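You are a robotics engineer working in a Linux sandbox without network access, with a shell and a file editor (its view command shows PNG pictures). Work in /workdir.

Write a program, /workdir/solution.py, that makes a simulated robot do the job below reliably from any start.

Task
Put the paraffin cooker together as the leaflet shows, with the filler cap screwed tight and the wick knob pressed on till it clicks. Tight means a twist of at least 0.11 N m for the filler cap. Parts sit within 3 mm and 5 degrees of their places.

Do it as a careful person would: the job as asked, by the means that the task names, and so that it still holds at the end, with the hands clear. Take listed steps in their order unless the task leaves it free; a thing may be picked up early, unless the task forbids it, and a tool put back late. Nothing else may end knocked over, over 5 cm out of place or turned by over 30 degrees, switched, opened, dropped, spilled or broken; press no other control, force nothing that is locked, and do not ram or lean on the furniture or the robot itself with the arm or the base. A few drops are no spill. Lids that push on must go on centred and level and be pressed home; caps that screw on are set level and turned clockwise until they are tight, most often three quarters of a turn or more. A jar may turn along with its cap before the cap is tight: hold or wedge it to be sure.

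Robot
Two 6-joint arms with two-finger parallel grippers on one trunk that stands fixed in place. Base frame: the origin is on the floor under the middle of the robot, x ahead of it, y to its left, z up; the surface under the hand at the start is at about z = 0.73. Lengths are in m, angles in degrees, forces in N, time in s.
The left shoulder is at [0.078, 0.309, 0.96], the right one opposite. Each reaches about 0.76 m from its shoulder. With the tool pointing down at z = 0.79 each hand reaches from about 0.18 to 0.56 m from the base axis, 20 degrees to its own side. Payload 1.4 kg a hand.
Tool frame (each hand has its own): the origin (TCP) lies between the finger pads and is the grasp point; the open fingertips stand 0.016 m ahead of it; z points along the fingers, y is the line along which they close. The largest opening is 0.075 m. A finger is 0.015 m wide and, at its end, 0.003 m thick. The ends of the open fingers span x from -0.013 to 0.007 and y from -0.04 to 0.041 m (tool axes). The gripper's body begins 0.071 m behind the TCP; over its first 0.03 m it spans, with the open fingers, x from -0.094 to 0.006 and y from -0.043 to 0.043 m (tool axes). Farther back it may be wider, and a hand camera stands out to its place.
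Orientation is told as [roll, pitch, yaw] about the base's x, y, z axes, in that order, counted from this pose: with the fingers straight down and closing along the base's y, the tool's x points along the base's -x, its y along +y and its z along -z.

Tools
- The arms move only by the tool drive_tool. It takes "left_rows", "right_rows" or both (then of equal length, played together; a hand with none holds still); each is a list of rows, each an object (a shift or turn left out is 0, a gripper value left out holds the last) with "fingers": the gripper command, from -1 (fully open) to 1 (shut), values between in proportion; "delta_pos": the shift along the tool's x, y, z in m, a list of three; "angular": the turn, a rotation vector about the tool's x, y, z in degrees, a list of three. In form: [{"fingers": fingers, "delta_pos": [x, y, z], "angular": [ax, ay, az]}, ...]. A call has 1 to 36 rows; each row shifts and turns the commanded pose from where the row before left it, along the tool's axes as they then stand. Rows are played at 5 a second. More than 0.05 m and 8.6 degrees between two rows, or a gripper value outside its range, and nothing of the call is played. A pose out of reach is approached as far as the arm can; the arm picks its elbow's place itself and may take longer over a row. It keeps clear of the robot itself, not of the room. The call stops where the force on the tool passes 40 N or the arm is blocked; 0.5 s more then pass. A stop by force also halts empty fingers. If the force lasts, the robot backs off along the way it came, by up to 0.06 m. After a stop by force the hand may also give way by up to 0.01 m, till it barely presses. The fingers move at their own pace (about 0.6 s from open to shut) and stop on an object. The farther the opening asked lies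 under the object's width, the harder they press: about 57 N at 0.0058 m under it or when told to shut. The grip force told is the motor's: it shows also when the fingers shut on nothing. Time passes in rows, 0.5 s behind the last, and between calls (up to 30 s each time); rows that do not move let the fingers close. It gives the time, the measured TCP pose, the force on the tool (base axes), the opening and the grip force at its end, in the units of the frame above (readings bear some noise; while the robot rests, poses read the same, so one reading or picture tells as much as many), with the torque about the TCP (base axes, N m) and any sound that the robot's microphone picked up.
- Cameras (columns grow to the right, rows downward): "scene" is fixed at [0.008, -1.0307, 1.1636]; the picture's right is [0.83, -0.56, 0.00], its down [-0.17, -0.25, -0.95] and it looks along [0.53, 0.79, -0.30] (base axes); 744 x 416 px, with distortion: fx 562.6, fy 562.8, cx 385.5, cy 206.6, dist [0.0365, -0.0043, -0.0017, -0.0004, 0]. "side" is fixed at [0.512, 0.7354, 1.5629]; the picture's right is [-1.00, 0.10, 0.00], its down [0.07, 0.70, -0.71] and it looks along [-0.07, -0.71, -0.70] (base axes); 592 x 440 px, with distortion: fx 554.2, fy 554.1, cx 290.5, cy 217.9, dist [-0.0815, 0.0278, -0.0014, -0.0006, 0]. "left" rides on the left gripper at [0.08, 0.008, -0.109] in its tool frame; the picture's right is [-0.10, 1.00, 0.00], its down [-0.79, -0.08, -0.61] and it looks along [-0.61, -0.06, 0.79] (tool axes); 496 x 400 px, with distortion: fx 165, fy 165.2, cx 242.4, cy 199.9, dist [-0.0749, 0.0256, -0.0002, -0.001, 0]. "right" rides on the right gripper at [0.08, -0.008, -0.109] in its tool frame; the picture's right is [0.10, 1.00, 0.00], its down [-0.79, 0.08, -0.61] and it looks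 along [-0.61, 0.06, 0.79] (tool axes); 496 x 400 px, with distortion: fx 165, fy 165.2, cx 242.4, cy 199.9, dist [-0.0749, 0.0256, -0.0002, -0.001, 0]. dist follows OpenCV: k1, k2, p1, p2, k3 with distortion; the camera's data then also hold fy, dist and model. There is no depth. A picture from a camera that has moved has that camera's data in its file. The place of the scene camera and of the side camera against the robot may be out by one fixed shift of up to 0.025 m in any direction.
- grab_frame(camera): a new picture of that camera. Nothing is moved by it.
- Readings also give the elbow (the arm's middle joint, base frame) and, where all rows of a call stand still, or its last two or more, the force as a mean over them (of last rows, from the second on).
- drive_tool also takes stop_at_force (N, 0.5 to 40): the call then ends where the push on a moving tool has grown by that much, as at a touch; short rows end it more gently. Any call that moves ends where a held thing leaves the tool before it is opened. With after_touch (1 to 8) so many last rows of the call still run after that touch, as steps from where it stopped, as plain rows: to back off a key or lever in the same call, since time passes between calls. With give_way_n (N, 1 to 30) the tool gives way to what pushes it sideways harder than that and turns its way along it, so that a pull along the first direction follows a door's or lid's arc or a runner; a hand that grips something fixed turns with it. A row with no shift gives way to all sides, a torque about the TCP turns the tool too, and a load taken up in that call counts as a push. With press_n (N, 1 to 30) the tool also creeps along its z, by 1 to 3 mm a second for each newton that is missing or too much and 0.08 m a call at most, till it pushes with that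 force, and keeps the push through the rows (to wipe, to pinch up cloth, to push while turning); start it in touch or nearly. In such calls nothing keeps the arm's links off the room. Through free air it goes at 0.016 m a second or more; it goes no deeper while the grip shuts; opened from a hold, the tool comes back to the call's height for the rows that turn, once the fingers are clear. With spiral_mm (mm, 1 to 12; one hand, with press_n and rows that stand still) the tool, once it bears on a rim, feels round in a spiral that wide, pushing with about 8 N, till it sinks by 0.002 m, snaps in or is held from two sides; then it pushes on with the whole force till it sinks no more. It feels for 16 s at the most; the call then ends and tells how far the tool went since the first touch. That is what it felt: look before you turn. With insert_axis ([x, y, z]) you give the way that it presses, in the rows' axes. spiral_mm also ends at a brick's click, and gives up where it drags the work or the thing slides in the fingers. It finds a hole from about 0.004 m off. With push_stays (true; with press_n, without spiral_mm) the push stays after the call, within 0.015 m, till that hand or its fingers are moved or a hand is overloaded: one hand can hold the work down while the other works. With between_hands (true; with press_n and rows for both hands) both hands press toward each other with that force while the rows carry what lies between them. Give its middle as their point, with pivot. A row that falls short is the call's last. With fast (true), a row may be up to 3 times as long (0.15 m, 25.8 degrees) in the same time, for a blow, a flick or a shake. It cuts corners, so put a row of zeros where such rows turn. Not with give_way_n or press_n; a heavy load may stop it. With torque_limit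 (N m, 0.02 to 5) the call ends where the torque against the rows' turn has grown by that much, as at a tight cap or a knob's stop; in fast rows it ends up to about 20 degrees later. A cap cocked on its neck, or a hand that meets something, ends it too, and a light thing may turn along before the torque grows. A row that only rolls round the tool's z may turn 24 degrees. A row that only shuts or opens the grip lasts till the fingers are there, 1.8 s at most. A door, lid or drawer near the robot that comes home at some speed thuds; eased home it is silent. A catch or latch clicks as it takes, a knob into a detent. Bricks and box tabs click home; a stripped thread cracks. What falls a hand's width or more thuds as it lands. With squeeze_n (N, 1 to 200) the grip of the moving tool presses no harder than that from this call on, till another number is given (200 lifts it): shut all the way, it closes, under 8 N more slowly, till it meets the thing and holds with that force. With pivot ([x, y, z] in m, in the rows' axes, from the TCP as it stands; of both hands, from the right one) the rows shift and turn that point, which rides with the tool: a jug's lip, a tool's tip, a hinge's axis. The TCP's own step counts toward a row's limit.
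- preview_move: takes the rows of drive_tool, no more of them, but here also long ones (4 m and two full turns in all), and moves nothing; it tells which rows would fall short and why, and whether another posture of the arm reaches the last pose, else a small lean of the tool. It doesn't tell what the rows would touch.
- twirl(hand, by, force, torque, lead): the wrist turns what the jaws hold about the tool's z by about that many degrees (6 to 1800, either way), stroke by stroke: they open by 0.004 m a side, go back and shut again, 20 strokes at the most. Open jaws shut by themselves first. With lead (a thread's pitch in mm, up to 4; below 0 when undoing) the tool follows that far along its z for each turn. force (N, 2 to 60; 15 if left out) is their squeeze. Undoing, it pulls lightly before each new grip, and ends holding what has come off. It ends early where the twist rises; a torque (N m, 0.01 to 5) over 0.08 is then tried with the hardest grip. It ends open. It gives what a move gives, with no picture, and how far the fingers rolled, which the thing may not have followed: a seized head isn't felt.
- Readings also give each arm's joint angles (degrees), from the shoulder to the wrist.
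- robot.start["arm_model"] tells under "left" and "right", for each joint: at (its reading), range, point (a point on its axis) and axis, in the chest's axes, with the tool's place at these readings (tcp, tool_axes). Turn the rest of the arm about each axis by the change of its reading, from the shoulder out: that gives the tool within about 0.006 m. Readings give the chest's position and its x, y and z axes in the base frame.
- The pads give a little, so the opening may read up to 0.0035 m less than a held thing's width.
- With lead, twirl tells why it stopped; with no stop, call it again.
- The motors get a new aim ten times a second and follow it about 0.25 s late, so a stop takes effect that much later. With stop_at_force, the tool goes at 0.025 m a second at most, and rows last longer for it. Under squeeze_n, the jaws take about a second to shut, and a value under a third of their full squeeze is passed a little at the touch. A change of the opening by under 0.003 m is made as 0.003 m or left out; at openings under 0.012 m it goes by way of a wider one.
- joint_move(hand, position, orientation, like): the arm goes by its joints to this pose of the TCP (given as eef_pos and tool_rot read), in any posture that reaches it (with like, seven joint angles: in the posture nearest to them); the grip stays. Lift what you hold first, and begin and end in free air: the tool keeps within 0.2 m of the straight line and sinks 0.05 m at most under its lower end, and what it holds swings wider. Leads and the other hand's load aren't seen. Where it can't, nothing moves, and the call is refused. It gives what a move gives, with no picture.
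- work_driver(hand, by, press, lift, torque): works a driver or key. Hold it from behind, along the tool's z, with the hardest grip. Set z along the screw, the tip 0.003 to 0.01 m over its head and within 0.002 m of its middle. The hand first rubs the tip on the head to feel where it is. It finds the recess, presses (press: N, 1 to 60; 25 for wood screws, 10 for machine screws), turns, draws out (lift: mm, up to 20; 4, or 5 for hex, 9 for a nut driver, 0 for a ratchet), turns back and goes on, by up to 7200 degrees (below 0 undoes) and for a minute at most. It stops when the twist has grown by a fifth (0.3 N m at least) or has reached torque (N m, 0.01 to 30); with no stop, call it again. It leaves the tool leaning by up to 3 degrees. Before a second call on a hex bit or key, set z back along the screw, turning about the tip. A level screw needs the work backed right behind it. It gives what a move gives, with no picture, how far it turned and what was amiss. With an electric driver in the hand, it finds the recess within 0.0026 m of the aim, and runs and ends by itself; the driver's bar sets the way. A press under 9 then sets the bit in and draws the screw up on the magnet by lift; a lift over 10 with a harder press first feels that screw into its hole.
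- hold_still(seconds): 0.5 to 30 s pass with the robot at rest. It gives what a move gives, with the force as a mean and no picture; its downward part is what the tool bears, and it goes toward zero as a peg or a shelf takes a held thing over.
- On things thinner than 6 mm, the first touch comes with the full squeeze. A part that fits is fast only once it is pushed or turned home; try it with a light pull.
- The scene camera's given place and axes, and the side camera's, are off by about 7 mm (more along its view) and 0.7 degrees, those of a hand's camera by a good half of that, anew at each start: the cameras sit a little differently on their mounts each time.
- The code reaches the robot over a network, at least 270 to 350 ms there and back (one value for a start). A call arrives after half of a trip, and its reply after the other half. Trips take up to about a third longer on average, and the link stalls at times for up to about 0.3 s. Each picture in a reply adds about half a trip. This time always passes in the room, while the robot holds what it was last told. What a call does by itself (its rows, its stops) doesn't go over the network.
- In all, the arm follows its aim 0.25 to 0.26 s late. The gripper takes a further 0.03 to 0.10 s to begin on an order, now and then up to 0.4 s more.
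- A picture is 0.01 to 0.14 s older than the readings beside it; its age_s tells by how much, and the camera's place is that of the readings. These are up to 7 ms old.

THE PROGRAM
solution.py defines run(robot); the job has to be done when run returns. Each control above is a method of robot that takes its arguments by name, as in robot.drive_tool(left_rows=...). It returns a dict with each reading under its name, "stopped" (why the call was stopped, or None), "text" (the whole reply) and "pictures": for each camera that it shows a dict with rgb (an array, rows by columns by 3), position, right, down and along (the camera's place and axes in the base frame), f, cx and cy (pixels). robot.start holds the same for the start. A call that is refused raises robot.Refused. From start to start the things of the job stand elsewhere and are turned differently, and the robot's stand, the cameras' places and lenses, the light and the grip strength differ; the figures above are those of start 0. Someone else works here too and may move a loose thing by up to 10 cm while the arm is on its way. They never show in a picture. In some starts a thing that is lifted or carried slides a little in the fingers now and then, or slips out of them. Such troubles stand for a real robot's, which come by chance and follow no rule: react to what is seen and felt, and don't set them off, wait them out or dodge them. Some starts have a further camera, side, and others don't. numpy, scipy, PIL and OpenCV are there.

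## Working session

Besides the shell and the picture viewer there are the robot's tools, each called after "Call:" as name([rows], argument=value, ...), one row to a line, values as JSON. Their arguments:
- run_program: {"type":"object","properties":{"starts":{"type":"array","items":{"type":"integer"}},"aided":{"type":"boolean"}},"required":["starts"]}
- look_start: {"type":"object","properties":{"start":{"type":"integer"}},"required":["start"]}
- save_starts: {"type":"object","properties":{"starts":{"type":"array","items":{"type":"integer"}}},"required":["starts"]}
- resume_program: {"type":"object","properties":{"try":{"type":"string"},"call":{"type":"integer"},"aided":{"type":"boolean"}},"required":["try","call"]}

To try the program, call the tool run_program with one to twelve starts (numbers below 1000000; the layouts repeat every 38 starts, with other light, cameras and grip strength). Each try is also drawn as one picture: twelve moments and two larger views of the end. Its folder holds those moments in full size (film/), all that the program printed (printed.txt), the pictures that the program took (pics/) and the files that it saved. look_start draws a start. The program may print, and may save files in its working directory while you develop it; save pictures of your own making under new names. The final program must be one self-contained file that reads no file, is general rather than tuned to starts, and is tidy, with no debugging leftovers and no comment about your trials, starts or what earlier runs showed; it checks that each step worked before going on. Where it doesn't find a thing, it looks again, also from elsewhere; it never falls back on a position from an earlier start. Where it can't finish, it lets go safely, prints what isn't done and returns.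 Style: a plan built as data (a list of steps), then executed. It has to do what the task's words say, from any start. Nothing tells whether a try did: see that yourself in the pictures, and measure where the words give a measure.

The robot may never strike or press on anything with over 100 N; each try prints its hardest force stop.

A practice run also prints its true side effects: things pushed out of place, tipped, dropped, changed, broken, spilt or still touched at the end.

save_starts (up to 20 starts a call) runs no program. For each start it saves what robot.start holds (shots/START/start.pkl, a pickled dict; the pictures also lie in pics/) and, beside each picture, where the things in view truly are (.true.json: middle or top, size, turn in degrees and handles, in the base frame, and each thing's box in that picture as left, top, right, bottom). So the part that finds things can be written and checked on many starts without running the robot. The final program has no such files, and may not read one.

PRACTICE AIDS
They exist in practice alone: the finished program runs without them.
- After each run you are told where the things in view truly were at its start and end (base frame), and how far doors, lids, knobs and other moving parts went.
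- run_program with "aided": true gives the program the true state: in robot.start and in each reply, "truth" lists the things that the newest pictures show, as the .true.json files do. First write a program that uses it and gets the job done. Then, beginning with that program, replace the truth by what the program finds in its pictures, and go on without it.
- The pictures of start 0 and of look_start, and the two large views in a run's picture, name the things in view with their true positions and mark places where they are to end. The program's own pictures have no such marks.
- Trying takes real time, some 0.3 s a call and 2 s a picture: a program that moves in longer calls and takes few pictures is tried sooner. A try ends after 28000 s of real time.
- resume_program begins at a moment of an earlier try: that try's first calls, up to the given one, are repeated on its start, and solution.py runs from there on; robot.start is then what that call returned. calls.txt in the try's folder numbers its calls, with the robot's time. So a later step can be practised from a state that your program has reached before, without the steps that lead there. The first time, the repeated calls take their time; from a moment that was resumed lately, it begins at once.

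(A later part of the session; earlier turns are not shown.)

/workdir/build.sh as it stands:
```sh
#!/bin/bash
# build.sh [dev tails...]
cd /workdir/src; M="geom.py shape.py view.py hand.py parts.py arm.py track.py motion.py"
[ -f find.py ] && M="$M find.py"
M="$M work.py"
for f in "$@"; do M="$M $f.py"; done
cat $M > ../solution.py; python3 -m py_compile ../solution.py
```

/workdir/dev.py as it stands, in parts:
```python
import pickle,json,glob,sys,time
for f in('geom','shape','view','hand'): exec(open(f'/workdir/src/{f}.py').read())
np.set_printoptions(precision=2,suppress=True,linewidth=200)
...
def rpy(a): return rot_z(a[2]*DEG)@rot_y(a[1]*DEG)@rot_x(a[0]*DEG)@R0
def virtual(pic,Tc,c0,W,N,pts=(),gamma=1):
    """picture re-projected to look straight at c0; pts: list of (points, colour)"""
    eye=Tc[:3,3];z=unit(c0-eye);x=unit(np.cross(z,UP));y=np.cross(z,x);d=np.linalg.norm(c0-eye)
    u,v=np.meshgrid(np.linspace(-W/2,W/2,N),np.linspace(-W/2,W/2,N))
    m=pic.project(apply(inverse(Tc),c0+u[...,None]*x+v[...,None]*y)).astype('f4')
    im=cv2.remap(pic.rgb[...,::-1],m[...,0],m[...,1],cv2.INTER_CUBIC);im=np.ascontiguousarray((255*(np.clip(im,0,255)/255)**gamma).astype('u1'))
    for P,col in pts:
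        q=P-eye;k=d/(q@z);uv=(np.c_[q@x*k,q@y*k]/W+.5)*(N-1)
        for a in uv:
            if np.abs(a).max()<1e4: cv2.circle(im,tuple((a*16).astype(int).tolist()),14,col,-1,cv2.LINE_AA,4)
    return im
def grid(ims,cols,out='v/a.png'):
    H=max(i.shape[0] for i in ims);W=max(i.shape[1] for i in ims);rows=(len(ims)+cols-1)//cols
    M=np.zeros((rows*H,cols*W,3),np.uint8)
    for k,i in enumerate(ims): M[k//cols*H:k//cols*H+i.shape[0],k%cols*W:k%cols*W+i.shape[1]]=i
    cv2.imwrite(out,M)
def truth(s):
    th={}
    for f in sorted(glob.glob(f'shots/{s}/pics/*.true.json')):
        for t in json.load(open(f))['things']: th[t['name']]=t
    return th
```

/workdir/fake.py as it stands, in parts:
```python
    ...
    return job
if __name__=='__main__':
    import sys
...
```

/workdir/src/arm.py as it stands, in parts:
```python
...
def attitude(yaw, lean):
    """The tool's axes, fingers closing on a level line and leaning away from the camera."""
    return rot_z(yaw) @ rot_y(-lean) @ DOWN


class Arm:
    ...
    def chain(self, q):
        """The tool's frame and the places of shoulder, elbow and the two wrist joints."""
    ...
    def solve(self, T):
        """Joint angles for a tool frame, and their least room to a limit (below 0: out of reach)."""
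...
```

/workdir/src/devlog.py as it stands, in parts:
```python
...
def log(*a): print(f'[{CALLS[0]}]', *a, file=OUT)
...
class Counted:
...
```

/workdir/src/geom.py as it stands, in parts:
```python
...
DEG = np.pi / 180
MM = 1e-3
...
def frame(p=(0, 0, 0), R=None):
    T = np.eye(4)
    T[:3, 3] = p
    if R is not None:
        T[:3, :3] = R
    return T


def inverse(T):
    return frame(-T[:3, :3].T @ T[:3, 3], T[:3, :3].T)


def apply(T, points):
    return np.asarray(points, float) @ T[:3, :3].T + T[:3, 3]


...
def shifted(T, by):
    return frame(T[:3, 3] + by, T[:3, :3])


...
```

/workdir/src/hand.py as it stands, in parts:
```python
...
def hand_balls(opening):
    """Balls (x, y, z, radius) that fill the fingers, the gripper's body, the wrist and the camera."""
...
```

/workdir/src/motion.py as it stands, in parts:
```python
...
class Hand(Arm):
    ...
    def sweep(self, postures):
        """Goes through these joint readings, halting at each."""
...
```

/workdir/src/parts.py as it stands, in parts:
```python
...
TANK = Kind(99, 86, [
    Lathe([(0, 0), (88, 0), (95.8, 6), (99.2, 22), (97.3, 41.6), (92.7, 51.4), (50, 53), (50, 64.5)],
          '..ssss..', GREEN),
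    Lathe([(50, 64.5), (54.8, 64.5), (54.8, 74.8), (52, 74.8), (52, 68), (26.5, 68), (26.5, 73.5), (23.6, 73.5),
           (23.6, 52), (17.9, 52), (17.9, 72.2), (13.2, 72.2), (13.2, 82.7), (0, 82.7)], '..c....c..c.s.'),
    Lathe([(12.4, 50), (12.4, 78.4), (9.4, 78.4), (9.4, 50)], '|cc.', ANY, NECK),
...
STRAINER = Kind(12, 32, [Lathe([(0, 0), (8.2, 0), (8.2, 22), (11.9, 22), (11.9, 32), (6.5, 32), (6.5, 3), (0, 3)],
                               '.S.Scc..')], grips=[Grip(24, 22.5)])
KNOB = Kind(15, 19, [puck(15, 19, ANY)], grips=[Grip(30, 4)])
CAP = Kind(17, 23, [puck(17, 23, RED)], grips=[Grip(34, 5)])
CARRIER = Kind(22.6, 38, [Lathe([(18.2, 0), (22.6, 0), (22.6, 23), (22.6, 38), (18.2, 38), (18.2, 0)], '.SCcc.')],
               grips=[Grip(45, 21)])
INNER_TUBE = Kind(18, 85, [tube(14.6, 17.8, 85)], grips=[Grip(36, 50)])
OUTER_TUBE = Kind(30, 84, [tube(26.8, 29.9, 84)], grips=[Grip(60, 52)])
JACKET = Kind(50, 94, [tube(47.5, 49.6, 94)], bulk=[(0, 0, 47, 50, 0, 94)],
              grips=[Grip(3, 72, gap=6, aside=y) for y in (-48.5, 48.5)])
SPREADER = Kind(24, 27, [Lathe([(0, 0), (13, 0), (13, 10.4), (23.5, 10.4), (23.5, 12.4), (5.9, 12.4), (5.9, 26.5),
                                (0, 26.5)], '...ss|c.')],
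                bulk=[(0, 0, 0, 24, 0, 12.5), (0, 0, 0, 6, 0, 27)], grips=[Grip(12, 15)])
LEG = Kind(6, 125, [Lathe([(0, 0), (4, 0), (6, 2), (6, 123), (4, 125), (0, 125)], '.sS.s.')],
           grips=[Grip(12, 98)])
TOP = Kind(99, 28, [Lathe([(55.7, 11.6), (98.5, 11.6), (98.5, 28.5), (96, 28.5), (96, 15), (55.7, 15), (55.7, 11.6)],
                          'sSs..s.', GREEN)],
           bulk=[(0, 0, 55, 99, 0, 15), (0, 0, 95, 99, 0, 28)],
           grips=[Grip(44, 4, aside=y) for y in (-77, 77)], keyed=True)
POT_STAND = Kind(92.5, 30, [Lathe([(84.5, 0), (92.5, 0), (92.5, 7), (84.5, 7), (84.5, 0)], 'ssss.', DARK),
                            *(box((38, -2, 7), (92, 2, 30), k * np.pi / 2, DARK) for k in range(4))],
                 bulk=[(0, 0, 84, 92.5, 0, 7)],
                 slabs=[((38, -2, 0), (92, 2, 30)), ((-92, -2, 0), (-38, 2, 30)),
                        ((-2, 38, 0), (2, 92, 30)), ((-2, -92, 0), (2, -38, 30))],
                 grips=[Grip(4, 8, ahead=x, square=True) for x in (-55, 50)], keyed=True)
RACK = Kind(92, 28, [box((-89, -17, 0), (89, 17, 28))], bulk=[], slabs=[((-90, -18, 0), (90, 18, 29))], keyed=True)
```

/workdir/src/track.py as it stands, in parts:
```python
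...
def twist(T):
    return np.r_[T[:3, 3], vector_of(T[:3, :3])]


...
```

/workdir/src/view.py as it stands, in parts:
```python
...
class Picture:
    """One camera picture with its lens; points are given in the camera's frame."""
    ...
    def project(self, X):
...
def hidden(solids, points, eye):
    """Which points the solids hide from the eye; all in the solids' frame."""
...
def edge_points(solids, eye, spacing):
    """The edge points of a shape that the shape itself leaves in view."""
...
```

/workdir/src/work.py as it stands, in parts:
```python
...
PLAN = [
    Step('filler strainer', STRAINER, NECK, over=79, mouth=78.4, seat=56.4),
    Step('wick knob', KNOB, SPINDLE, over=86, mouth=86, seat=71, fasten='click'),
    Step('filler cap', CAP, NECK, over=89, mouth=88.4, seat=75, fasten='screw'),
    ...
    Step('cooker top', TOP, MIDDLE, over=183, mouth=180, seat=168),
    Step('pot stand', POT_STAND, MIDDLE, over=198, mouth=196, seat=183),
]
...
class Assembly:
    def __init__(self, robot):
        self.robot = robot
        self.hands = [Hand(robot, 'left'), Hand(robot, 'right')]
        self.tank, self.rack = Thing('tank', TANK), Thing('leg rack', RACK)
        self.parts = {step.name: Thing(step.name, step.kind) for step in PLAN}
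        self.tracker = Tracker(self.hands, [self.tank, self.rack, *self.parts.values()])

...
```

```bash
cd /workdir; f(){ echo "## $1"; grep -v -e ' look ' -e 'seat True' -e 'held' -e '\] left \[.*\] \[' -e '\] right \[' -e ' near ' runs/007_start$1/out.txt | sed -e "s/stopped in row.*as the tool got/STOP/" -e "s/'size'.*'yaw'/yaw/" | cut -c1-200; }; f 6 | head -48; f 2; f 37; f 8
```

```text
## 6
[26] == filler cap left lean 0 yaw 75 cost 3.49 t 46.7 real 61
[43] over [-0.8  0.1 94. ] tilt [-0.2  0.3] lag [-0.2  0.1  0.5] F [ 0.6  0.2 -0.4] M [-0.01, 0.01, 0.0] open 0.0322
[45] in6 [ 0.6  0.1 83.4] tilt [-0.1 -0.2] lag [ 0.5 -0.   1. ] F [0.2 1.4 0.3] M [0.0, 0.01, -0.01] open 0.0322
[46]    SAYS STOP
[46] down [ 1.1 -0.1 72.5] tilt [-0.3 -0. ] lag [0. 0. 0.] F [-1.1  0.3  0.1] M [0.02, -0.04, 0.01] open 0.0322
[46] range [0 0 0 1 1 1 1 1 1 1 1 1 1 1 1 1 1 1 1 1 1 1 1 1 1]
[47] turned 30 rotlag [ 0.1 -0.   0.9] [ 0.6  0.4 71.6] tilt [-0.  -0.1] lag [0.6 0.4 2.2] F [-0.7 -0.6  5.3] M [-0.17, -0.16, 0.01] open 0.0322
[48] turned 60 rotlag [ 0.3 -0.   0.9] [ 0.7  1.1 71.3] tilt [-0.1 -0.3] lag [0.7 1.1 2.7] F [-1.9  1.8  3.8] M [-0.27, -0.2, -0.03] open 0.0322
[49] turned 90 rotlag [ 0.4 -0.2  1. ] [ 1.2  2.3 71.6] tilt [-0.2 -0.4] lag [1.1 2.3 3.2] F [-1.7  2.8  4.9] M [-0.57, -0.23, 0.01] open 0.0322
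[50] truth {'name': 'filler cap', 'centre': [0.308, -0.031, 0.816], yaw: -90.0, 'tilt': 0, 'foot_top_z': [0.73, 0.816]}
[56] turned 120 rotlag [ 0.3  0.9 -0. ] [-2.   0.9 69.1] tilt [ 0.9 -0.3] lag [-1.7  0.8  0.4] F [-2.   1.8  1.7] M [0.08, -0.1, 0.05] open 0.0322
[57] turned 150 rotlag [ 0.5  0.8 -0. ] [-2.4  1.4 68.3] tilt [ 0.8 -0.5] lag [-2.2  1.3  2.2] F [-1.   0.9  5. ] M [0.17, -0.15, 0.04] open 0.0322
[58] turned 180 rotlag [0.7 0.4 0.2] [-1.7  2.  68.2] tilt [ 0.4 -0.7] lag [-1.6  1.8  2.9] F [-2.   1.7  5.2] M [0.09, -0.33, 0.01] open 0.0322
[59] turned 210 rotlag [1.  0.2 0.2] [-0.7  2.7 67.8] tilt [ 0.1 -1. ] lag [-0.7  2.4  2.5] F [-2.4  2.3  3.4] M [-0.14, -0.43, 0.02] open 0.0322
[60] turned 240 rotlag [ 0.9 -0.2  0.4] [ 0.6  2.5 67.4] tilt [-0.2 -0.9] lag [0.5 2.3 2.5] F [-0.3 -0.5  5.7] M [-0.24, -0.33, 0.05] open 0.0322
[61] turned 270 rotlag [ 0.7 -0.5  0.3] [ 1.4  1.8 67.5] tilt [-0.5 -0.7] lag [1.3 1.6 3. ] F [-1.5  1.5  2.9] M [-0.18, -0.33, -0.03] open 0.0322
[62] turned 300 rotlag [ 0.4 -0.7  0.6] [ 2.1  0.8 67.3] tilt [-0.7 -0.4] lag [1.9 0.7 2.7] F [-0.8  0.6  5.1] M [-0.49, -0.26, 0.04] open 0.0322
[63] truth {'name': 'filler cap', 'centre': [0.309, -0.03, 0.814], yaw: -90.0, 'tilt': 0, 'foot_top_z': [0.73, 0.816]}
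[69] turned 330 rotlag [-0.1  1.   0.1] [-3.2 -0.1 64.3] tilt [1.  0.1] lag [-2.9 -0.   0.1] F [0.7 0.6 2.1] M [0.05, 0.01, 0.0] open 0.0325
[70] turned 360 rotlag [ 0.5  0.8 -0.1] [-3.5  2.6 63.4] tilt [ 0.8 -0.5] lag [-3.2  2.5  2. ] F [0.5 1.6 6.1] M [-0.05, -0.02, 0.01] open 0.0322
[71] turned 390 rotlag [ 0.8  0.7 -0.1] [-2.3  4.3 63. ] tilt [ 0.7 -0.8] lag [-2.   4.1  2.5] F [1.1 1.1 6.3] M [-0.09, -0.02, 0.03] open 0.0322
[72] turned 420 rotlag [ 0.9  0.  -0.5] [-0.4  5.4 62.5] tilt [ 0.  -0.9] lag [-0.3  5.1  2.4] F [3.3 0.3 6.5] M [-0.12, 0.51, 0.03] open 0.0322
[73] turned 450 rotlag [ 1.1 -0.4 -0.5] [ 2.1  5.3 62.6] tilt [-0.4 -1.1] lag [2. 5. 3.] F [2.2 1.6 4.9] M [-0.1, 0.42, -0.02] open 0.0322
[74] turned 480 rotlag [ 1.  -1.1 -0.1] [ 4.1  4.  62.2] tilt [-1.1 -1. ] lag [3.8 3.7 2.4] F [0.9 1.1 4.1] M [-0.02, -0.05, -0.01] open 0.0322
[75] turned 510 rotlag [ 0.7 -1.4  0.9] [ 5.2  1.7 62.2] tilt [-1.4 -0.7] lag [4.7 1.5 2.9] F [1.  1.1 5.2] M [-0.35, -0.21, -0.02] open 0.0322
[76] truth {'name': 'filler cap', 'centre': [0.311, -0.029, 0.812], yaw: -71.0, 'tilt': 0, 'foot_top_z': [0.73, 0.816]}
[82] turned 540 rotlag [-2.9  0.5  1.7] [  0.2 -12.9  63.7] tilt [0.4 2.9] lag [  0.5 -11.7   4.8] F [ 1.4 -3.9  7.9] M [0.74, 0.26, 0.04] open 0.0325
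[83] turned 570 rotlag [-2.6  0.2  1. ] [ -0.7 -13.3  63.5] tilt [0.1 2.5] lag [ -0.5 -12.3   3.3] F [ 0.3 -4.3  8.2] M [0.54, -0.22, 0.05] open 0.0322
[84] turned 600 rotlag [-2.9  0.2  0.8] [ -1.2 -13.9  63.2] tilt [0.2 2.9] lag [ -1.  -12.8   3.1] F [-0.5 -5.5  8.5] M [0.51, -0.39, 0.08] open 0.0322
[85] turned 630 rotlag [-3.   0.8  0.5] [ -3.3 -14.9  62.7] tilt [0.8 3. ] lag [ -3.  -13.8   3. ] F [-2.9 -3.6  8. ] M [0.0, -0.47, 0.07] open 0.0322
[86] turned 660 rotlag [-3.   1.6  0.3] [ -6.2 -14.8  62.2] tilt [1.6 2.9] lag [ -5.5 -13.8   3.1] F [-1.9 -4.7  9.3] M [0.01, 0.02, 0.05] open 0.0319
[87] turned 690 rotlag [-3.   2.1 -0.9] [ -7.7 -12.9  61.7] tilt [2.2 2.9] lag [ -6.8 -11.9   3. ] F [-1.6 -5.9 10.2] M [0.32, 0.33, 0.02] open 0.0319
[88] turned 720 rotlag [-2.2  2.2 -0.1] [ -8.5 -10.5  61.1] tilt [2.2 2.2] lag [-7.6 -9.7  2.8] F [-3.9 -3.8 10.7] M [0.42, 0.12, 0.18] open 0.0322
[89] truth {'name': 'filler cap', 'centre': [0.304, -0.042, 0.811], yaw: 115.0, 'tilt': 0, 'foot_top_z': [0.73, 0.816]}
## 2
[26] == wick carrier left lean 20 yaw -15 cost 2.47 t 47.3 real 54
[42] over [-0.4  0.1 79.7] tilt [-0.2 -0.4] lag [0.1 0.2 0.8] F [-0.3  0.7 -0.9] M [0.03, 0.01, -0.01] open 0.0437
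[44] in6 [-0.2  0.5 67.8] tilt [-0.1 -0.2] lag [-0.3  0.4  0.4] F [-1.8  1.3 -0.8] M [0.03, 0.01, -0.05] open 0.0437
[45] down [ 0.4  0.8 52.2] tilt [-0.1 -0.2] lag [0.2 0.7 2.6] F [-2.  1.  5.] M [0.06, -0.05, 0.02] open 0.0437
[46] seen [-0.5  1.2 53.3] tilt [-0.1 -0.4] lag [-0.5  0.4  2.9] F [-2.  1.  5.] M [0.06, -0.05, 0.02] open 0.0437
[51] left [-0.1  1.3 52.5] tilt [-0.7 -0.4]
[51] truth {'name': 'wick carrier', 'centre': [0.42, -0.007, 0.799], yaw: 63.0, 'tilt': 0, 'foot_top_z': [0.78, 0.818]} [0.419, -0.008, 0.773] [419.8  -6.4 729.8]
[51] == inner flame tube right lean 20 yaw 45 cost 1.84 t 91.7 real 117
[67] over [ -0.3   0.4 104.6] tilt [-0.1 -0.4] lag [-0.1 -0.1 -0.1] F [ 0.   0.7 -0.7] M [-0.01, 0.0, -0.01] open 0.0343
[69] in6 [-0.7  0.3 94.1] tilt [0.  0.1] lag [-0.7  0.4  0.1] F [ 0.  -0.4  0.6] M [0.01, 0.02, -0.03] open 0.0343
[70]    SAYS STOP
[70] down [ 0.1 -1.  73.2] tilt [-0.1 -0. ] lag [0. 0. 0.] F [0.2 0.5 1.5] M [0.02, -0.01, 0.03] open 0.0343
[71] seen [ 0.4  0.3 73.3] tilt [-0.5 -0.6] lag [ 0.9  0.1 -0.4] F [0.2 0.5 1.5] M [0.02, -0.01, 0.03] open 0.0343
[75] left [ 0.4  0.2 73.1] tilt [-0.4 -0.5]
[75] truth {'name': 'inner flame tube', 'centre': [0.42, -0.008, 0.844], yaw: -87.0, 'tilt': 0, 'foot_top_z': [0.802, 0.887]} [0.419, -0.008, 0.773] [420.   -7.7 729.8]
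[75] == outer flame tube right lean 28 yaw 45 cost 1.86 t 136.3 real 177
[80]    SAYS right hand out of reach, approached as far as the arm can: row 6 (row 6: the arm would meet the robot's body; short by 0.004 m and 0.0 degrees)
[80] TROUBLE the fingers met something on the way down to the outer flame tube
[82] == burner jacket right lean 28 yaw 0 cost 1.95 t 151.5 real 191
[94] TROUBLE the right hand was stopped on its way
## 37
[26] == wick carrier right lean 28 yaw 60 cost 2.37 t 45.0 real 54
[41] over [ 0.2 -0.4 78.9] tilt [-0.   0.2] lag [0.2 0.5 0.8] F [-0.8  0.2  1.2] M [0.01, 0.02, 0.03] open 0.044
[43] in6 [-0.5 -0.2 67.8] tilt [-0.   0.3] lag [-0.6  0.   0.2] F [-0.2  0.4  0.2] M [0.02, -0.01, 0.02] open 0.044
[44] down [-0.1 -0.1 50.7] tilt [-0.   0.3] lag [-0.4  0.2  0.7] F [-1.3 -1.9  7.3] M [0.15, 0.08, 0.07] open 0.044
[45] seen [ 0.4  0.4 51.7] tilt [-0.3  0.3] lag [-0.3  0.8  1.7] F [-1.3 -1.9  7.3] M [0.15, 0.08, 0.07] open 0.044
[49] left [ 0.4  0.4 51.4] tilt [-0.8 -0.4]
[49] truth {'name': 'wick carrier', 'centre': [0.372, -0.195, 0.799], yaw: -16.0, 'tilt': 0, 'foot_top_z': [0.78, 0.818]} [0.372, -0.195, 0.773] [ 371.5 -194.9  729.9]
[49] == inner flame tube right lean 0 yaw 60 cost 1.9 t 83.6 real 112
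[54]    SAYS right hand out of reach, approached as far as the arm can: row 5 (row 5: the arm would meet the robot's body; short by 0.01 m and 0.0 degrees)
[54] TROUBLE the fingers met something on the way down to the inner flame tube
[56] == outer flame tube right lean 10 yaw -15 cost 1.52 t 98.2 real 127
[71] over [-0.4  0.9 78.9] tilt [-0.1  0. ] lag [-0.2  0.4  0.6] F [0.6 0.8 0.8] M [-0.03, -0.01, 0.03] open 0.0586
[73] in6 [ 0.4  0.4 68.4] tilt [-0.2 -0.1] lag [0.  0.4 0.9] F [ 0.8  1.3 -1. ] M [0.02, 0.03, 0.01] open 0.0586
[74]    SAYS STOP
[74] down [ 0.1  0.1 65.7] tilt [-0.3  0. ] lag [0. 0. 0.] F [1.  0.  1.4] M [-0.05, 0.0, 0.01] open 0.0586
[75] seen [ 0.4  1.2 66.2] tilt [-0.4 -0.1] lag [-0.   0.7  0.4] F [1.  0.  1.4] M [-0.05, 0.0, 0.01] open 0.0586
[79] left [ 0.8  1.4 65.4] tilt [-0.5 -0. ]
[79] truth {'name': 'outer flame tube', 'centre': [0.372, -0.194, 0.838], yaw: -149.0, 'tilt': 0, 'foot_top_z': [0.796, 0.88]} [0.372, -0.195, 0.773] [ 371.9 -195.   729.9]
[79] == burner jacket right lean 28 yaw -60 cost 2.63 t 140.9 real 186
[95] over [ 0.3  0.3 82. ] tilt [ 0.2 -0. ] lag [0.4 0.5 2. ] F [-1.2  0.1 -1.9] M [-0.07, 0.01, 0.01] open 0.0032
[97] in6 [ 0.5  0.3 70.9] tilt [-0.1 -0. ] lag [0.3 0.3 2.1] F [-2.1 -1.6  5. ] M [0.13, -0.05, 0.1] open 0.0032
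[98]    SAYS STOP
[98] down [ 0.1 -0.4 65.3] tilt [0.  0.1] lag [0. 0. 0.] F [-1.5 -0.5 -0.7] M [-0.05, -0.02, -0.01] open 0.0032
[99] seen [-0.4  0.2 66.6] tilt [ 0.4 -0.1] lag [ 0.1 -0.   1.1] F [-1.5 -0.5 -0.7] M [-0.05, -0.02, -0.01] open 0.0032
[103] left [-1.3 -0.6 66.1] tilt [0.4 0.6]
[103] truth {'name': 'burner jacket', 'centre': [0.371, -0.195, 0.843], yaw: -106.0, 'tilt': 0, 'foot_top_z': [0.796, 0.89]} [0.372, -0.195, 0.773] [ 371.7 -194.9  729.9]
[103] == flame spreader right lean 10 yaw -45 cost 1.87 t 188.4 real 258
[118] over [  0.3   0.3 163.6] tilt [0.  0.2] lag [0.5 0.3 1. ] F [0.  0.1 0.9] M [-0.02, -0.01, 0.0] open 0.0116
[120] in6 [ -0.6  -0.2 152.1] tilt [0.1 0.2] lag [-0.6 -0.   1.2] F [ 0.3 -0.1  0.1] M [-0.01, 0.02, -0.01] open 0.0116
[121] down [  0.1  -0.8 134.4] tilt [0.1 0.2] lag [-0.1 -0.5  0.5] F [-0.1 -0.3  0.3] M [0.02, 0.01, -0.02] open 0.0116
[122] seen [  0.3   0.4 135.3] tilt [0.6 0.4] lag [-0.   0.3  0.7] F [-0.1 -0.3  0.3] M [0.02, 0.01, -0.02] open 0.0116
[126] left [  0.9   0.2 135.3] tilt [0.5 0.4]
[126] truth {'name': 'flame spreader', 'centre': [0.372, -0.195, 0.826], yaw: 14.0, 'tilt': 0, 'foot_top_z': [0.812, 0.839]} [0.372, -0.195, 0.773] [ 371.8 -195.3  729.9]
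## 8
[26] == filler cap left lean 42 yaw -75 cost 4.39 t 45.0 real 59
[30] TROUBLE the filler cap is not where it was
```

```bash
cd /workdir; f(){ echo "## $1"; grep -v -e 'seat True' -e 'held' -e '\] left \[.*\] \[' -e '\] right \[' -e ' near ' runs/007_start$1/out.txt | sed -e "s/stopped in row.*as the tool got/STOP/" -e "s/'size'.*'yaw'/yaw/" | cut -c1-200; }; f 36 | grep -v ' look ' ; f 36 | tail -8;  f 8 | tail -5
```

```text
## 36
[26] == leg 1 left lean 28 yaw 0 cost 1.74 t 47.9 real 58
[42] over [-1.1  0.1 80.6] tilt [-0.1  0. ] lag [-0.8  0.5  0.4] F [-0.1 -0.8  0.6] M [-0.01, 0.02, 0.0] open 0.0107
[44] in6 [-1.   1.1 70.3] tilt [ 0.2 -0.2] lag [-0.6  0.7  1.3] F [0.9 0.1 0.5] M [0.01, 0.01, -0.01] open 0.0107
[45]    SAYS STOP
[45] down [ 0.2  2.6 49.2] tilt [ 0.1 -0.1] lag [0. 0. 0.] F [-2.8  1.5  0.6] M [0.01, 0.01, 0.05] open 0.0107
[46] seen [-0.5  0.4 50.6] tilt [ 1.  -0.5] lag [-0.2 -0.3  0.3] F [-2.8  1.5  0.6] M [0.01, 0.01, 0.05] open 0.0107
[50] left [ 0.4 -0.3 49.4] tilt [ 0.8 -0.5]
[50] == leg 2 left lean 42 yaw 0 cost 2.15 t 91.0 real 116
[65] over [-1.7  1.6 79.6] tilt [ 0.3 -0.2] lag [-1.3  1.2 -0.5] F [ 1.2 -1.5  1. ] M [0.06, 0.05, -0.02] open 0.0107
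[67] in6 [ 0.2 -0.6 69.8] tilt [-0.2  0.3] lag [-0.2 -0.2  0.7] F [-0.5  1.7  0.4] M [0.0, -0.02, -0.02] open 0.0107
[68]    SAYS STOP
[68] down [ 1.6  0.4 49.3] tilt [-0.2  0.2] lag [0. 0. 0.] F [-0.8  0.6  0.2] M [0.0, 0.01, -0.01] open 0.0107
[69] seen [ 0.9 -1.3 50.1] tilt [-0.2 -0.2] lag [-0.4 -0.3  0.2] F [-0.8  0.6  0.2] M [0.0, 0.01, -0.01] open 0.0107
[73] left [ 1.1 -1.6 50. ] tilt [ 0.2 -0.1]
[73] == leg 3 left lean 20 yaw 0 cost 1.61 t 132.3 real 176
[88] over [-1.6 -0.  81.6] tilt [ 0.2 -0. ] lag [-1.   0.1  1.5] F [-0.4  0.4 -0.8] M [-0.05, 0.05, 0.0] open 0.0107
[90] in6 [ 0.3  0.3 69.9] tilt [-0.1 -0.1] lag [0.  0.1 0.9] F [ 0.3 -0.3 -0.1] M [-0.06, -0.04, 0.0] open 0.0107
[91]    SAYS STOP
[91] down [ 1.8 -1.3 51.3] tilt [-0.5  0.3] lag [0. 0. 0.] F [-0.7  0.7 -0.9] M [-0.04, 0.0, 0.01] open 0.0107
[92] seen [ 2.2 -1.5 51.7] tilt [-0.8  0. ] lag [-0.2 -0.3  0.3] F [-0.7  0.7 -0.9] M [-0.04, 0.0, 0.01] open 0.0107
[96] left [ 1.4 -1.5 51. ] tilt [ 0.6 -0.4]
[96] == leg 4 left lean 28 yaw 0 cost 1.86 t 174.5 real 233
[112] over [ 0.3  0.8 81.8] tilt [-0.3  0.1] lag [-0.3  0.9  1.4] F [-0.3 -0.3  0.5] M [-0.01, 0.01, 0.01] open 0.0107
[114] in6 [ 0.4  0.3 69.3] tilt [-0.1 -0.1] lag [ 0.1 -0.   0.3] F [-0.4  0.1  0.2] M [-0.02, 0.01, 0.02] open 0.0107
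[115]    SAYS STOP
[115] down [ 0.7 -1.1 50.3] tilt [-0.3  0.2] lag [0. 0. 0.] F [-1.2  1.3 -0.1] M [0.04, -0.02, -0.06] open 0.0107
[116] seen [ 0.9 -1.4 50.6] tilt [-0.5  0.3] lag [-0.1  0.2 -0. ] F [-1.2  1.3 -0.1] M [0.04, -0.02, -0.06] open 0.0107
[120] left [ 1.2 -1.1 49.8] tilt [-0.2  0. ]
[120] == cooker top left lean 28 yaw -15 cost 2.24 t 219.2 real 302
[136] over [ -0.    0.5 186. ] tilt [ 0.1 -0.3] lag [-0.7 -0.1  1.1] F [ 0.5 -0.8 -1.5] M [0.2, -0.05, 0.01] open 0.0418
[139]    SAYS right hand out of reach, approached as far as the arm can: row 16 (row 16: the arm would meet the robot's body; short by 0.006 m and 2.0 degrees)
[139] TROUBLE the right hand was stopped on its way
[123]    look 123 left top:132/0.65/1.1
[126]    look 126 left top:120/0.65/0.7 tank:69/0.67/0.7
[131]    look 131 left top:106/0.61/1.2 tank:78/0.67/2.3
[133]    look 133 left tank:223/0.62/1.7 top:106/0.57/0.4
[136] over [ -0.    0.5 186. ] tilt [ 0.1 -0.3] lag [-0.7 -0.1  1.1] F [ 0.5 -0.8 -1.5] M [0.2, -0.05, 0.01] open 0.0418
[136]    look 136 left tank:222/0.64/2.7 top:106/0.59/0.5
[139]    SAYS right hand out of reach, approached as far as the arm can: row 16 (row 16: the arm would meet the robot's body; short by 0.006 m and 2.0 degrees)
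[139] TROUBLE the right hand was stopped on its way
[24]    look 24 right tank:449/0.67/1.7 top:80/0.62/0.7
[26] == filler cap left lean 42 yaw -75 cost 4.39 t 45.0 real 59
[26]    look 26 right tank:396/0.65/1.0 top:89/0.62/0.9
[30] TROUBLE the filler cap is not where it was
[30]    look 30 left cap:61/0.32/2.2 knob:37/0.71/2.5 carri:46/0.69/1.5 1:22/0.66/0.8 3:34/0.71/0.6 top:31/0.53/1.6
```

```bash
cd /workdir; tail -12 runs/007_start2/out.txt | cut -c1-330; cat > show.py <<'E'
"""show.py run thing width n1 n2 ... : zoomed overlays of logged shots ('-' as thing: whole picture)"""
import sys,pickle,glob
exec(''.join(open(f'/workdir/src/{f}.py').read() for f in 'geom shape view hand parts arm track motion'.split()))
np.set_printoptions(precision=1,suppress=True,linewidth=200)
_d=open('/workdir/dev.py').read();exec(_d[_d.index('def virtual'):_d.index('def truth')])
KN={'tank':TANK,'leg rack':RACK,'filler strainer':STRAINER,'wick knob':KNOB,'filler cap':CAP,'wick carrier':CARRIER,'inner flame tube':INNER_TUBE,'outer flame tube':OUTER_TUBE,'burner jacket':JACKET,'flame spreader':SPREADER,'cooker top':TOP,'pot stand':POT_STAND,**{f'leg {i}':LEG for i in range(1,5)}}
def load(run): return {e['n']:e for e in pickle.load(open(f'/workdir/runs/{run}/shots.pkl','rb'))}
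def picture(e):
    T=e['told'];return Picture(dict(rgb=e['rgb'],f=e['focal'][0],fy=e['focal'][1],cx=e['centre'][0],cy=e['centre'][1],dist=e['dist'],position=T[:3,3],right=T[:3,0],down=T[:3,1],along=T[:3,2]))
def pts(e,sp=.004):
    out=[]
    for n,W in e['things'].items():
        if n not in KN: continue
        E=edge_points(KN[n].solids,(inverse(W)@e['cam'])[:3,3],sp);P=apply(W,E[:,:3]);k=np.ones(len(P),bool)
        for m,V in e['things'].items():
            if m!=n and m in KN and len(P): k&=~hidden(KN[m].solids,apply(inverse(V),apply(W,E[:,:3]+4e-4*E[:,6:9])),(inverse(V)@e['cam'])[:3,3])
        out.append((P[k&(apply(inverse(e['cam']),P)[:,2]>.02)],(0,255,255)))
    return out
def zoom(e,name,W,N=420,dots=True):
    p=picture(e)
    if name=='-':
        im=cv2.resize(e['rgb'][...,::-1],None,fx=1.5,fy=1.5,interpolation=cv2.INTER_CUBIC)
        for P,c in pts(e,.008) if dots else ():
            for a in (p.project(apply(inverse(e['cam']),P))+.5)*1.5-.5:
                if np.abs(a).max()<1e4: cv2.circle(im,tuple((a*16).astype(int).tolist()),10,c,-1,cv2.LINE_AA,4)
        im=im[::-1,::-1].copy()
    else:
        n=[k for k in e['things'] if name in k][0];im=virtual(p,e['cam'],apply(e['things'][n],KN[n].middle),W,N,pts(e) if dots else (),.8)
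    cv2.putText(im,f"{e['n']} {e['hand']}",(3,14),0,.5,(255,255,0),1);return im
if __name__=='__main__':
    ims=[]
    for spec in sys.argv[2:]:
        run,name,W,ns=spec.split(':');S=load(run)
        for n in ns.split(','): ims.append(zoom(S[int(n.rstrip('n'))],name,float(W)/1000,dots=not n.endswith('n')))
    grid(ims,int(sys.argv[1]))
E
python3 show.py 4 007_start8:cap:120:30,30n 007_start2:jacket:220:85,88,92 006_start2:knob:70:56n,60n,81n
```

```text
[75]    look 75 right tank:363/0.70/1.4 inner:119/0.64/0.2 stand:109/0.49/0.6
[78]    look 78 right outer:205/0.58/1.7 tank:261/0.63/1.8
[80]    SAYS right hand out of reach, approached as far as the arm can: row 6 (row 6: the arm would meet the robot's body; short by 0.004 m and 0.0 degrees)
[80] TROUBLE the fingers met something on the way down to the outer flame tube
[82] == burner jacket right lean 28 yaw 0 cost 1.95 t 151.5 real 191
[85]    look 85 right jacke:281/0.64/1.2 stand:281/0.50/1.2
[88]    look 88 right jacke:279/0.66/1.1 stand:292/0.49/1.0
[92] held [ 38.8 -48.8  79.8] 0.0031
[93] held [ 37.8 -49.5  79.2]
[93]    look 93 right jacke:264/0.62/2.0 stand:294/0.48/2.5
[94]    SAYS stopped in row 6 (right hand): the held thing left the tool; the commanded pose is now the measured one
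[94] TROUBLE the right hand was stopped on its wayTraceback (most recent call last):
  File "/workdir/show.py", line 34, in <module>
    for n in ns.split(','): ims.append(zoom(S[int(n.rstrip('n'))],name,float(W)/1000,dots=not n.endswith('n')))
                                            ~^^^^^^^^^^^^^^^^^^^^
KeyError: 92
```

```bash
cd /workdir; python3 show.py 4 007_start8:cap:120:30,30n 007_start2:jacket:220:88,93 006_start2:knob:70:56n,60n,81n 007_start36:top:260:133n
```

```text
(no output)
```

View /workdir/v/a.png

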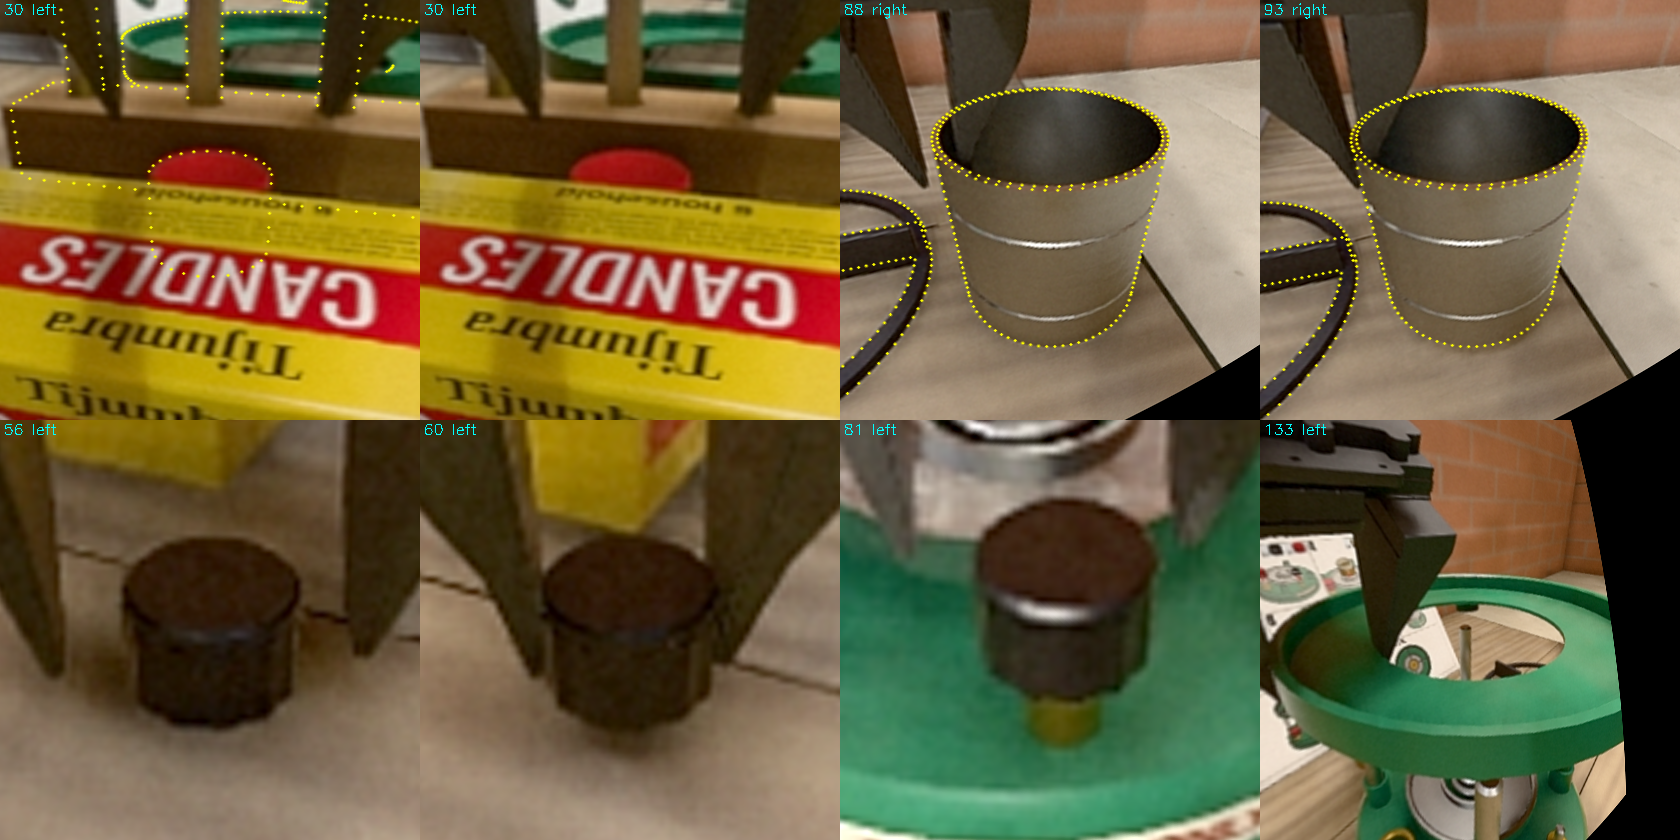

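```bash
cd /workdir; cat > src/x2.py <<'E'
import re
def run(robot):
    robot = Counted(robot); job = Assembly(robot); h = job.hands[1]
    def probe(T, d, tag):
        q0 = h.solve(h.command)[0]; q1, r = h.solve(T)
        P = [h.command] + [h.chain(q0 + t * (q1 - q0))[0] for t in np.arange(1, 7) / 6] + [shifted(T, np.array(d) * i) for i in range(1, 31)]
        st = [twist(inverse(a) @ b) for a, b in zip(P, P[1:])]
        t = robot._r.preview_move(right_rows=[{'delta_pos': s[:3].tolist(), 'angular': (s[3:] / DEG).tolist()} for s in st])['text']
        m = re.search(r"row (\d+): ([^;)]*)", t)
        if tag == 0: log(t[:900])
        if m:
            k = int(m.group(1)); B = apply(P[k], hand_balls(.075)[:, :3]); cam = apply(P[k], (.087, -.008, -.118))
            log(k, m.group(2)[:30], 'tcp', P[k][:3, 3] / MM, 'cam', cam / MM, 'lean', round(np.arccos(-T[2, 2]) / DEG), 'yaw', round(np.arctan2(-T[1, 0], -T[0, 0]) / DEG))
        else: log('free', P[-1][:3, 3] / MM, apply(P[-1], (.087, -.008, -.118)) / MM)
    n = 0
    for y in (-.1, -.3, -.55):
        for z in (.75, .8, .85, .88, .91):
            probe(frame((.39, y, z), attitude(0, 30 * DEG)), (-.006, 0, 0), n); n += 1
    for y in (0, -.1, -.5, -.6):
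        probe(frame((.2, y, .97), attitude(0, 20 * DEG)), (0, 0, -.005), n)
    for y in (-.05, -.55):
        for z in (.75, .82):
            probe(frame((.3, y, z), attitude(np.sign(y + .3) * 90 * DEG, 0)), (-.006, 0, 0), n)
    L = job.hands[0]; L.sweep([L.solve(frame((.4, .05, .95), attitude(0, 20 * DEG)))[0]])
    for dx in (0, -.08, .08):
        probe(frame((.4 + dx, -.17, .95), attitude(0, 20 * DEG)), (0, .005, 0), n)
E
./build.sh devlog x2
```

```text
(no output)
```

Call:
run_program(starts=[6])

```text
start 6: the program ran to its end; ended at 14 s after 27 calls; force stops 0; side effects: none; picture: runs/008_start6/film.png
truly, at the start (base frame, m): cooker tank middle [0.307, -0.109, 0.773], turned -89.0 degrees; wick carrier middle [0.208, 0.122, 0.749], turned 18.0 degrees; inner flame tube middle [0.234, -0.394, 0.772], turned -102.0 degrees; outer flame tube middle [0.238, -0.32, 0.772], turned -180.0 degrees; burner jacket middle [0.199, -0.528, 0.777], turned -10.0 degrees; flame spreader middle [0.33, -0.507, 0.744], turned -33.0 degrees; filler strainer middle [0.247, 0.033, 0.746], turned 97.0 degrees; cooker leg middle [0.31, 0.285, 0.798], turned -90.0 degrees; cooker leg middle [0.355, 0.285, 0.798], turned -90.0 degrees; cooker leg middle [0.4, 0.285, 0.798], turned -90.0 degrees; cooker leg middle [0.445, 0.285, 0.798], turned -90.0 degrees; cooker top middle [0.392, 0.129, 0.744], turned -91.0 degrees; pot stand middle [0.411, -0.336, 0.745], turned -86.0 degrees; filler cap middle [0.395, 0.326, 0.741], turned 91.0 degrees; wick knob middle [0.251, 0.211, 0.739], turned -80.0 degrees; candle pack middle [0.372, 0.398, 0.748], turned 0.0 degrees
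truly, at the end (base frame, m): cooker tank middle [0.307, -0.109, 0.773], turned -89.0 degrees; wick carrier middle [0.208, 0.122, 0.749], turned 18.0 degrees; inner flame tube middle [0.234, -0.394, 0.772], turned -102.0 degrees; outer flame tube middle [0.238, -0.32, 0.772], turned -180.0 degrees; burner jacket middle [0.199, -0.528, 0.777], turned -10.0 degrees; flame spreader middle [0.33, -0.507, 0.744], turned -33.0 degrees; filler strainer middle [0.247, 0.033, 0.746], turned 97.0 degrees; cooker leg middle [0.31, 0.285, 0.798], turned -90.0 degrees; cooker leg middle [0.355, 0.285, 0.798], turned -90.0 degrees; cooker leg middle [0.4, 0.285, 0.798], turned -90.0 degrees; cooker leg middle [0.445, 0.285, 0.798], turned -90.0 degrees; cooker top middle [0.392, 0.129, 0.744], turned -91.0 degrees; pot stand middle [0.411, -0.336, 0.745], turned -86.0 degrees; filler cap middle [0.395, 0.326, 0.741], turned 91.0 degrees; wick knob middle [0.251, 0.211, 0.739], turned -80.0 degrees; cooker leaflet middle [0.629, -0.107, 0.863], turned -89.0 degrees
```

```bash
cd /workdir; cat runs/008_start6/out.txt
```

```text
[0] right hand would fall short: row 20, 21, 22, 23, 24, 25, 26, 27, 28, 29, 30, 31, 32, 33, 34, 35, 36 (row 20: the arm would meet the robot's body; short by 0.008 m and 0.0 degrees; no clear posture reaches the last pose from here)
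[0] 20 the arm would meet the robot's tcp [ 306. -100.  750.] cam [ 171.7 -108.   808.7] lean 30 yaw 0
[0] 20 the arm would meet the robot's tcp [ 306. -100.  800.] cam [ 171.7 -108.   858.7] lean 30 yaw 0
[0] free [ 210. -100.  850.] [  75.7 -108.   908.7]
[0] free [ 210. -100.  880.] [  75.7 -108.   938.7]
[0] free [ 210. -100.  910.] [  75.7 -108.   968.7]
[0] 20 the arm would meet the robot's tcp [ 306. -300.  750.] cam [ 171.7 -308.   808.7] lean 30 yaw 0
[0] 20 the arm would meet the robot's tcp [ 306. -300.  800.] cam [ 171.7 -308.   858.7] lean 30 yaw 0
[0] 29 the arm would meet the robot's tcp [ 252. -300.  850.] cam [ 117.7 -308.   908.7] lean 30 yaw 0
[0] 26 the arm would meet the robot's tcp [ 270. -300.  880.] cam [ 135.7 -308.   938.7] lean 30 yaw 0
[0] 26 the arm would meet the robot's tcp [ 270. -300.  910.] cam [ 135.7 -308.   968.7] lean 30 yaw 0
[0] free [ 210. -550.  750.] [  75.7 -558.   808.7]
[0] free [ 210. -550.  800.] [  75.7 -558.   858.7]
[0] free [ 210. -550.  850.] [  75.7 -558.   908.7]
[0] free [ 210. -550.  880.] [  75.7 -558.   938.7]
[0] free [ 210. -550.  910.] [  75.7 -558.   968.7]
[0] free [200.   0. 820.] [ 77.9  -8.  901.1]
[0] free [ 200. -100.  820.] [  77.9 -108.   901.1]
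[0] free [ 200. -500.  820.] [  77.9 -508.   901.1]
[0] free [ 200. -600.  820.] [  77.9 -608.   901.1]
[0] 19 the arm would meet the robot's tcp [222. -50. 750.] cam [ 230. -137.  868.] lean 0 yaw 90
[0] 20 the arm would meet the robot's tcp [216. -50. 820.] cam [ 224. -137.  938.] lean 0 yaw 90
[0] free [ 120. -550.  750.] [ 112. -463.  868.]
[0] free [ 120. -550.  820.] [ 112. -463.  938.]
[1] 21 the arm would meet the other a tcp [400. -95. 950.] cam [ 277.9 -103.  1031.1] lean 20 yaw 0
[1] 30 the arm would meet the other a tcp [320. -50. 950.] cam [ 197.9  -58.  1031.1] lean 20 yaw 0
[1] 30 the arm would meet the other a tcp [480. -50. 950.] cam [ 357.9  -58.  1031.1] lean 20 yaw 0
```

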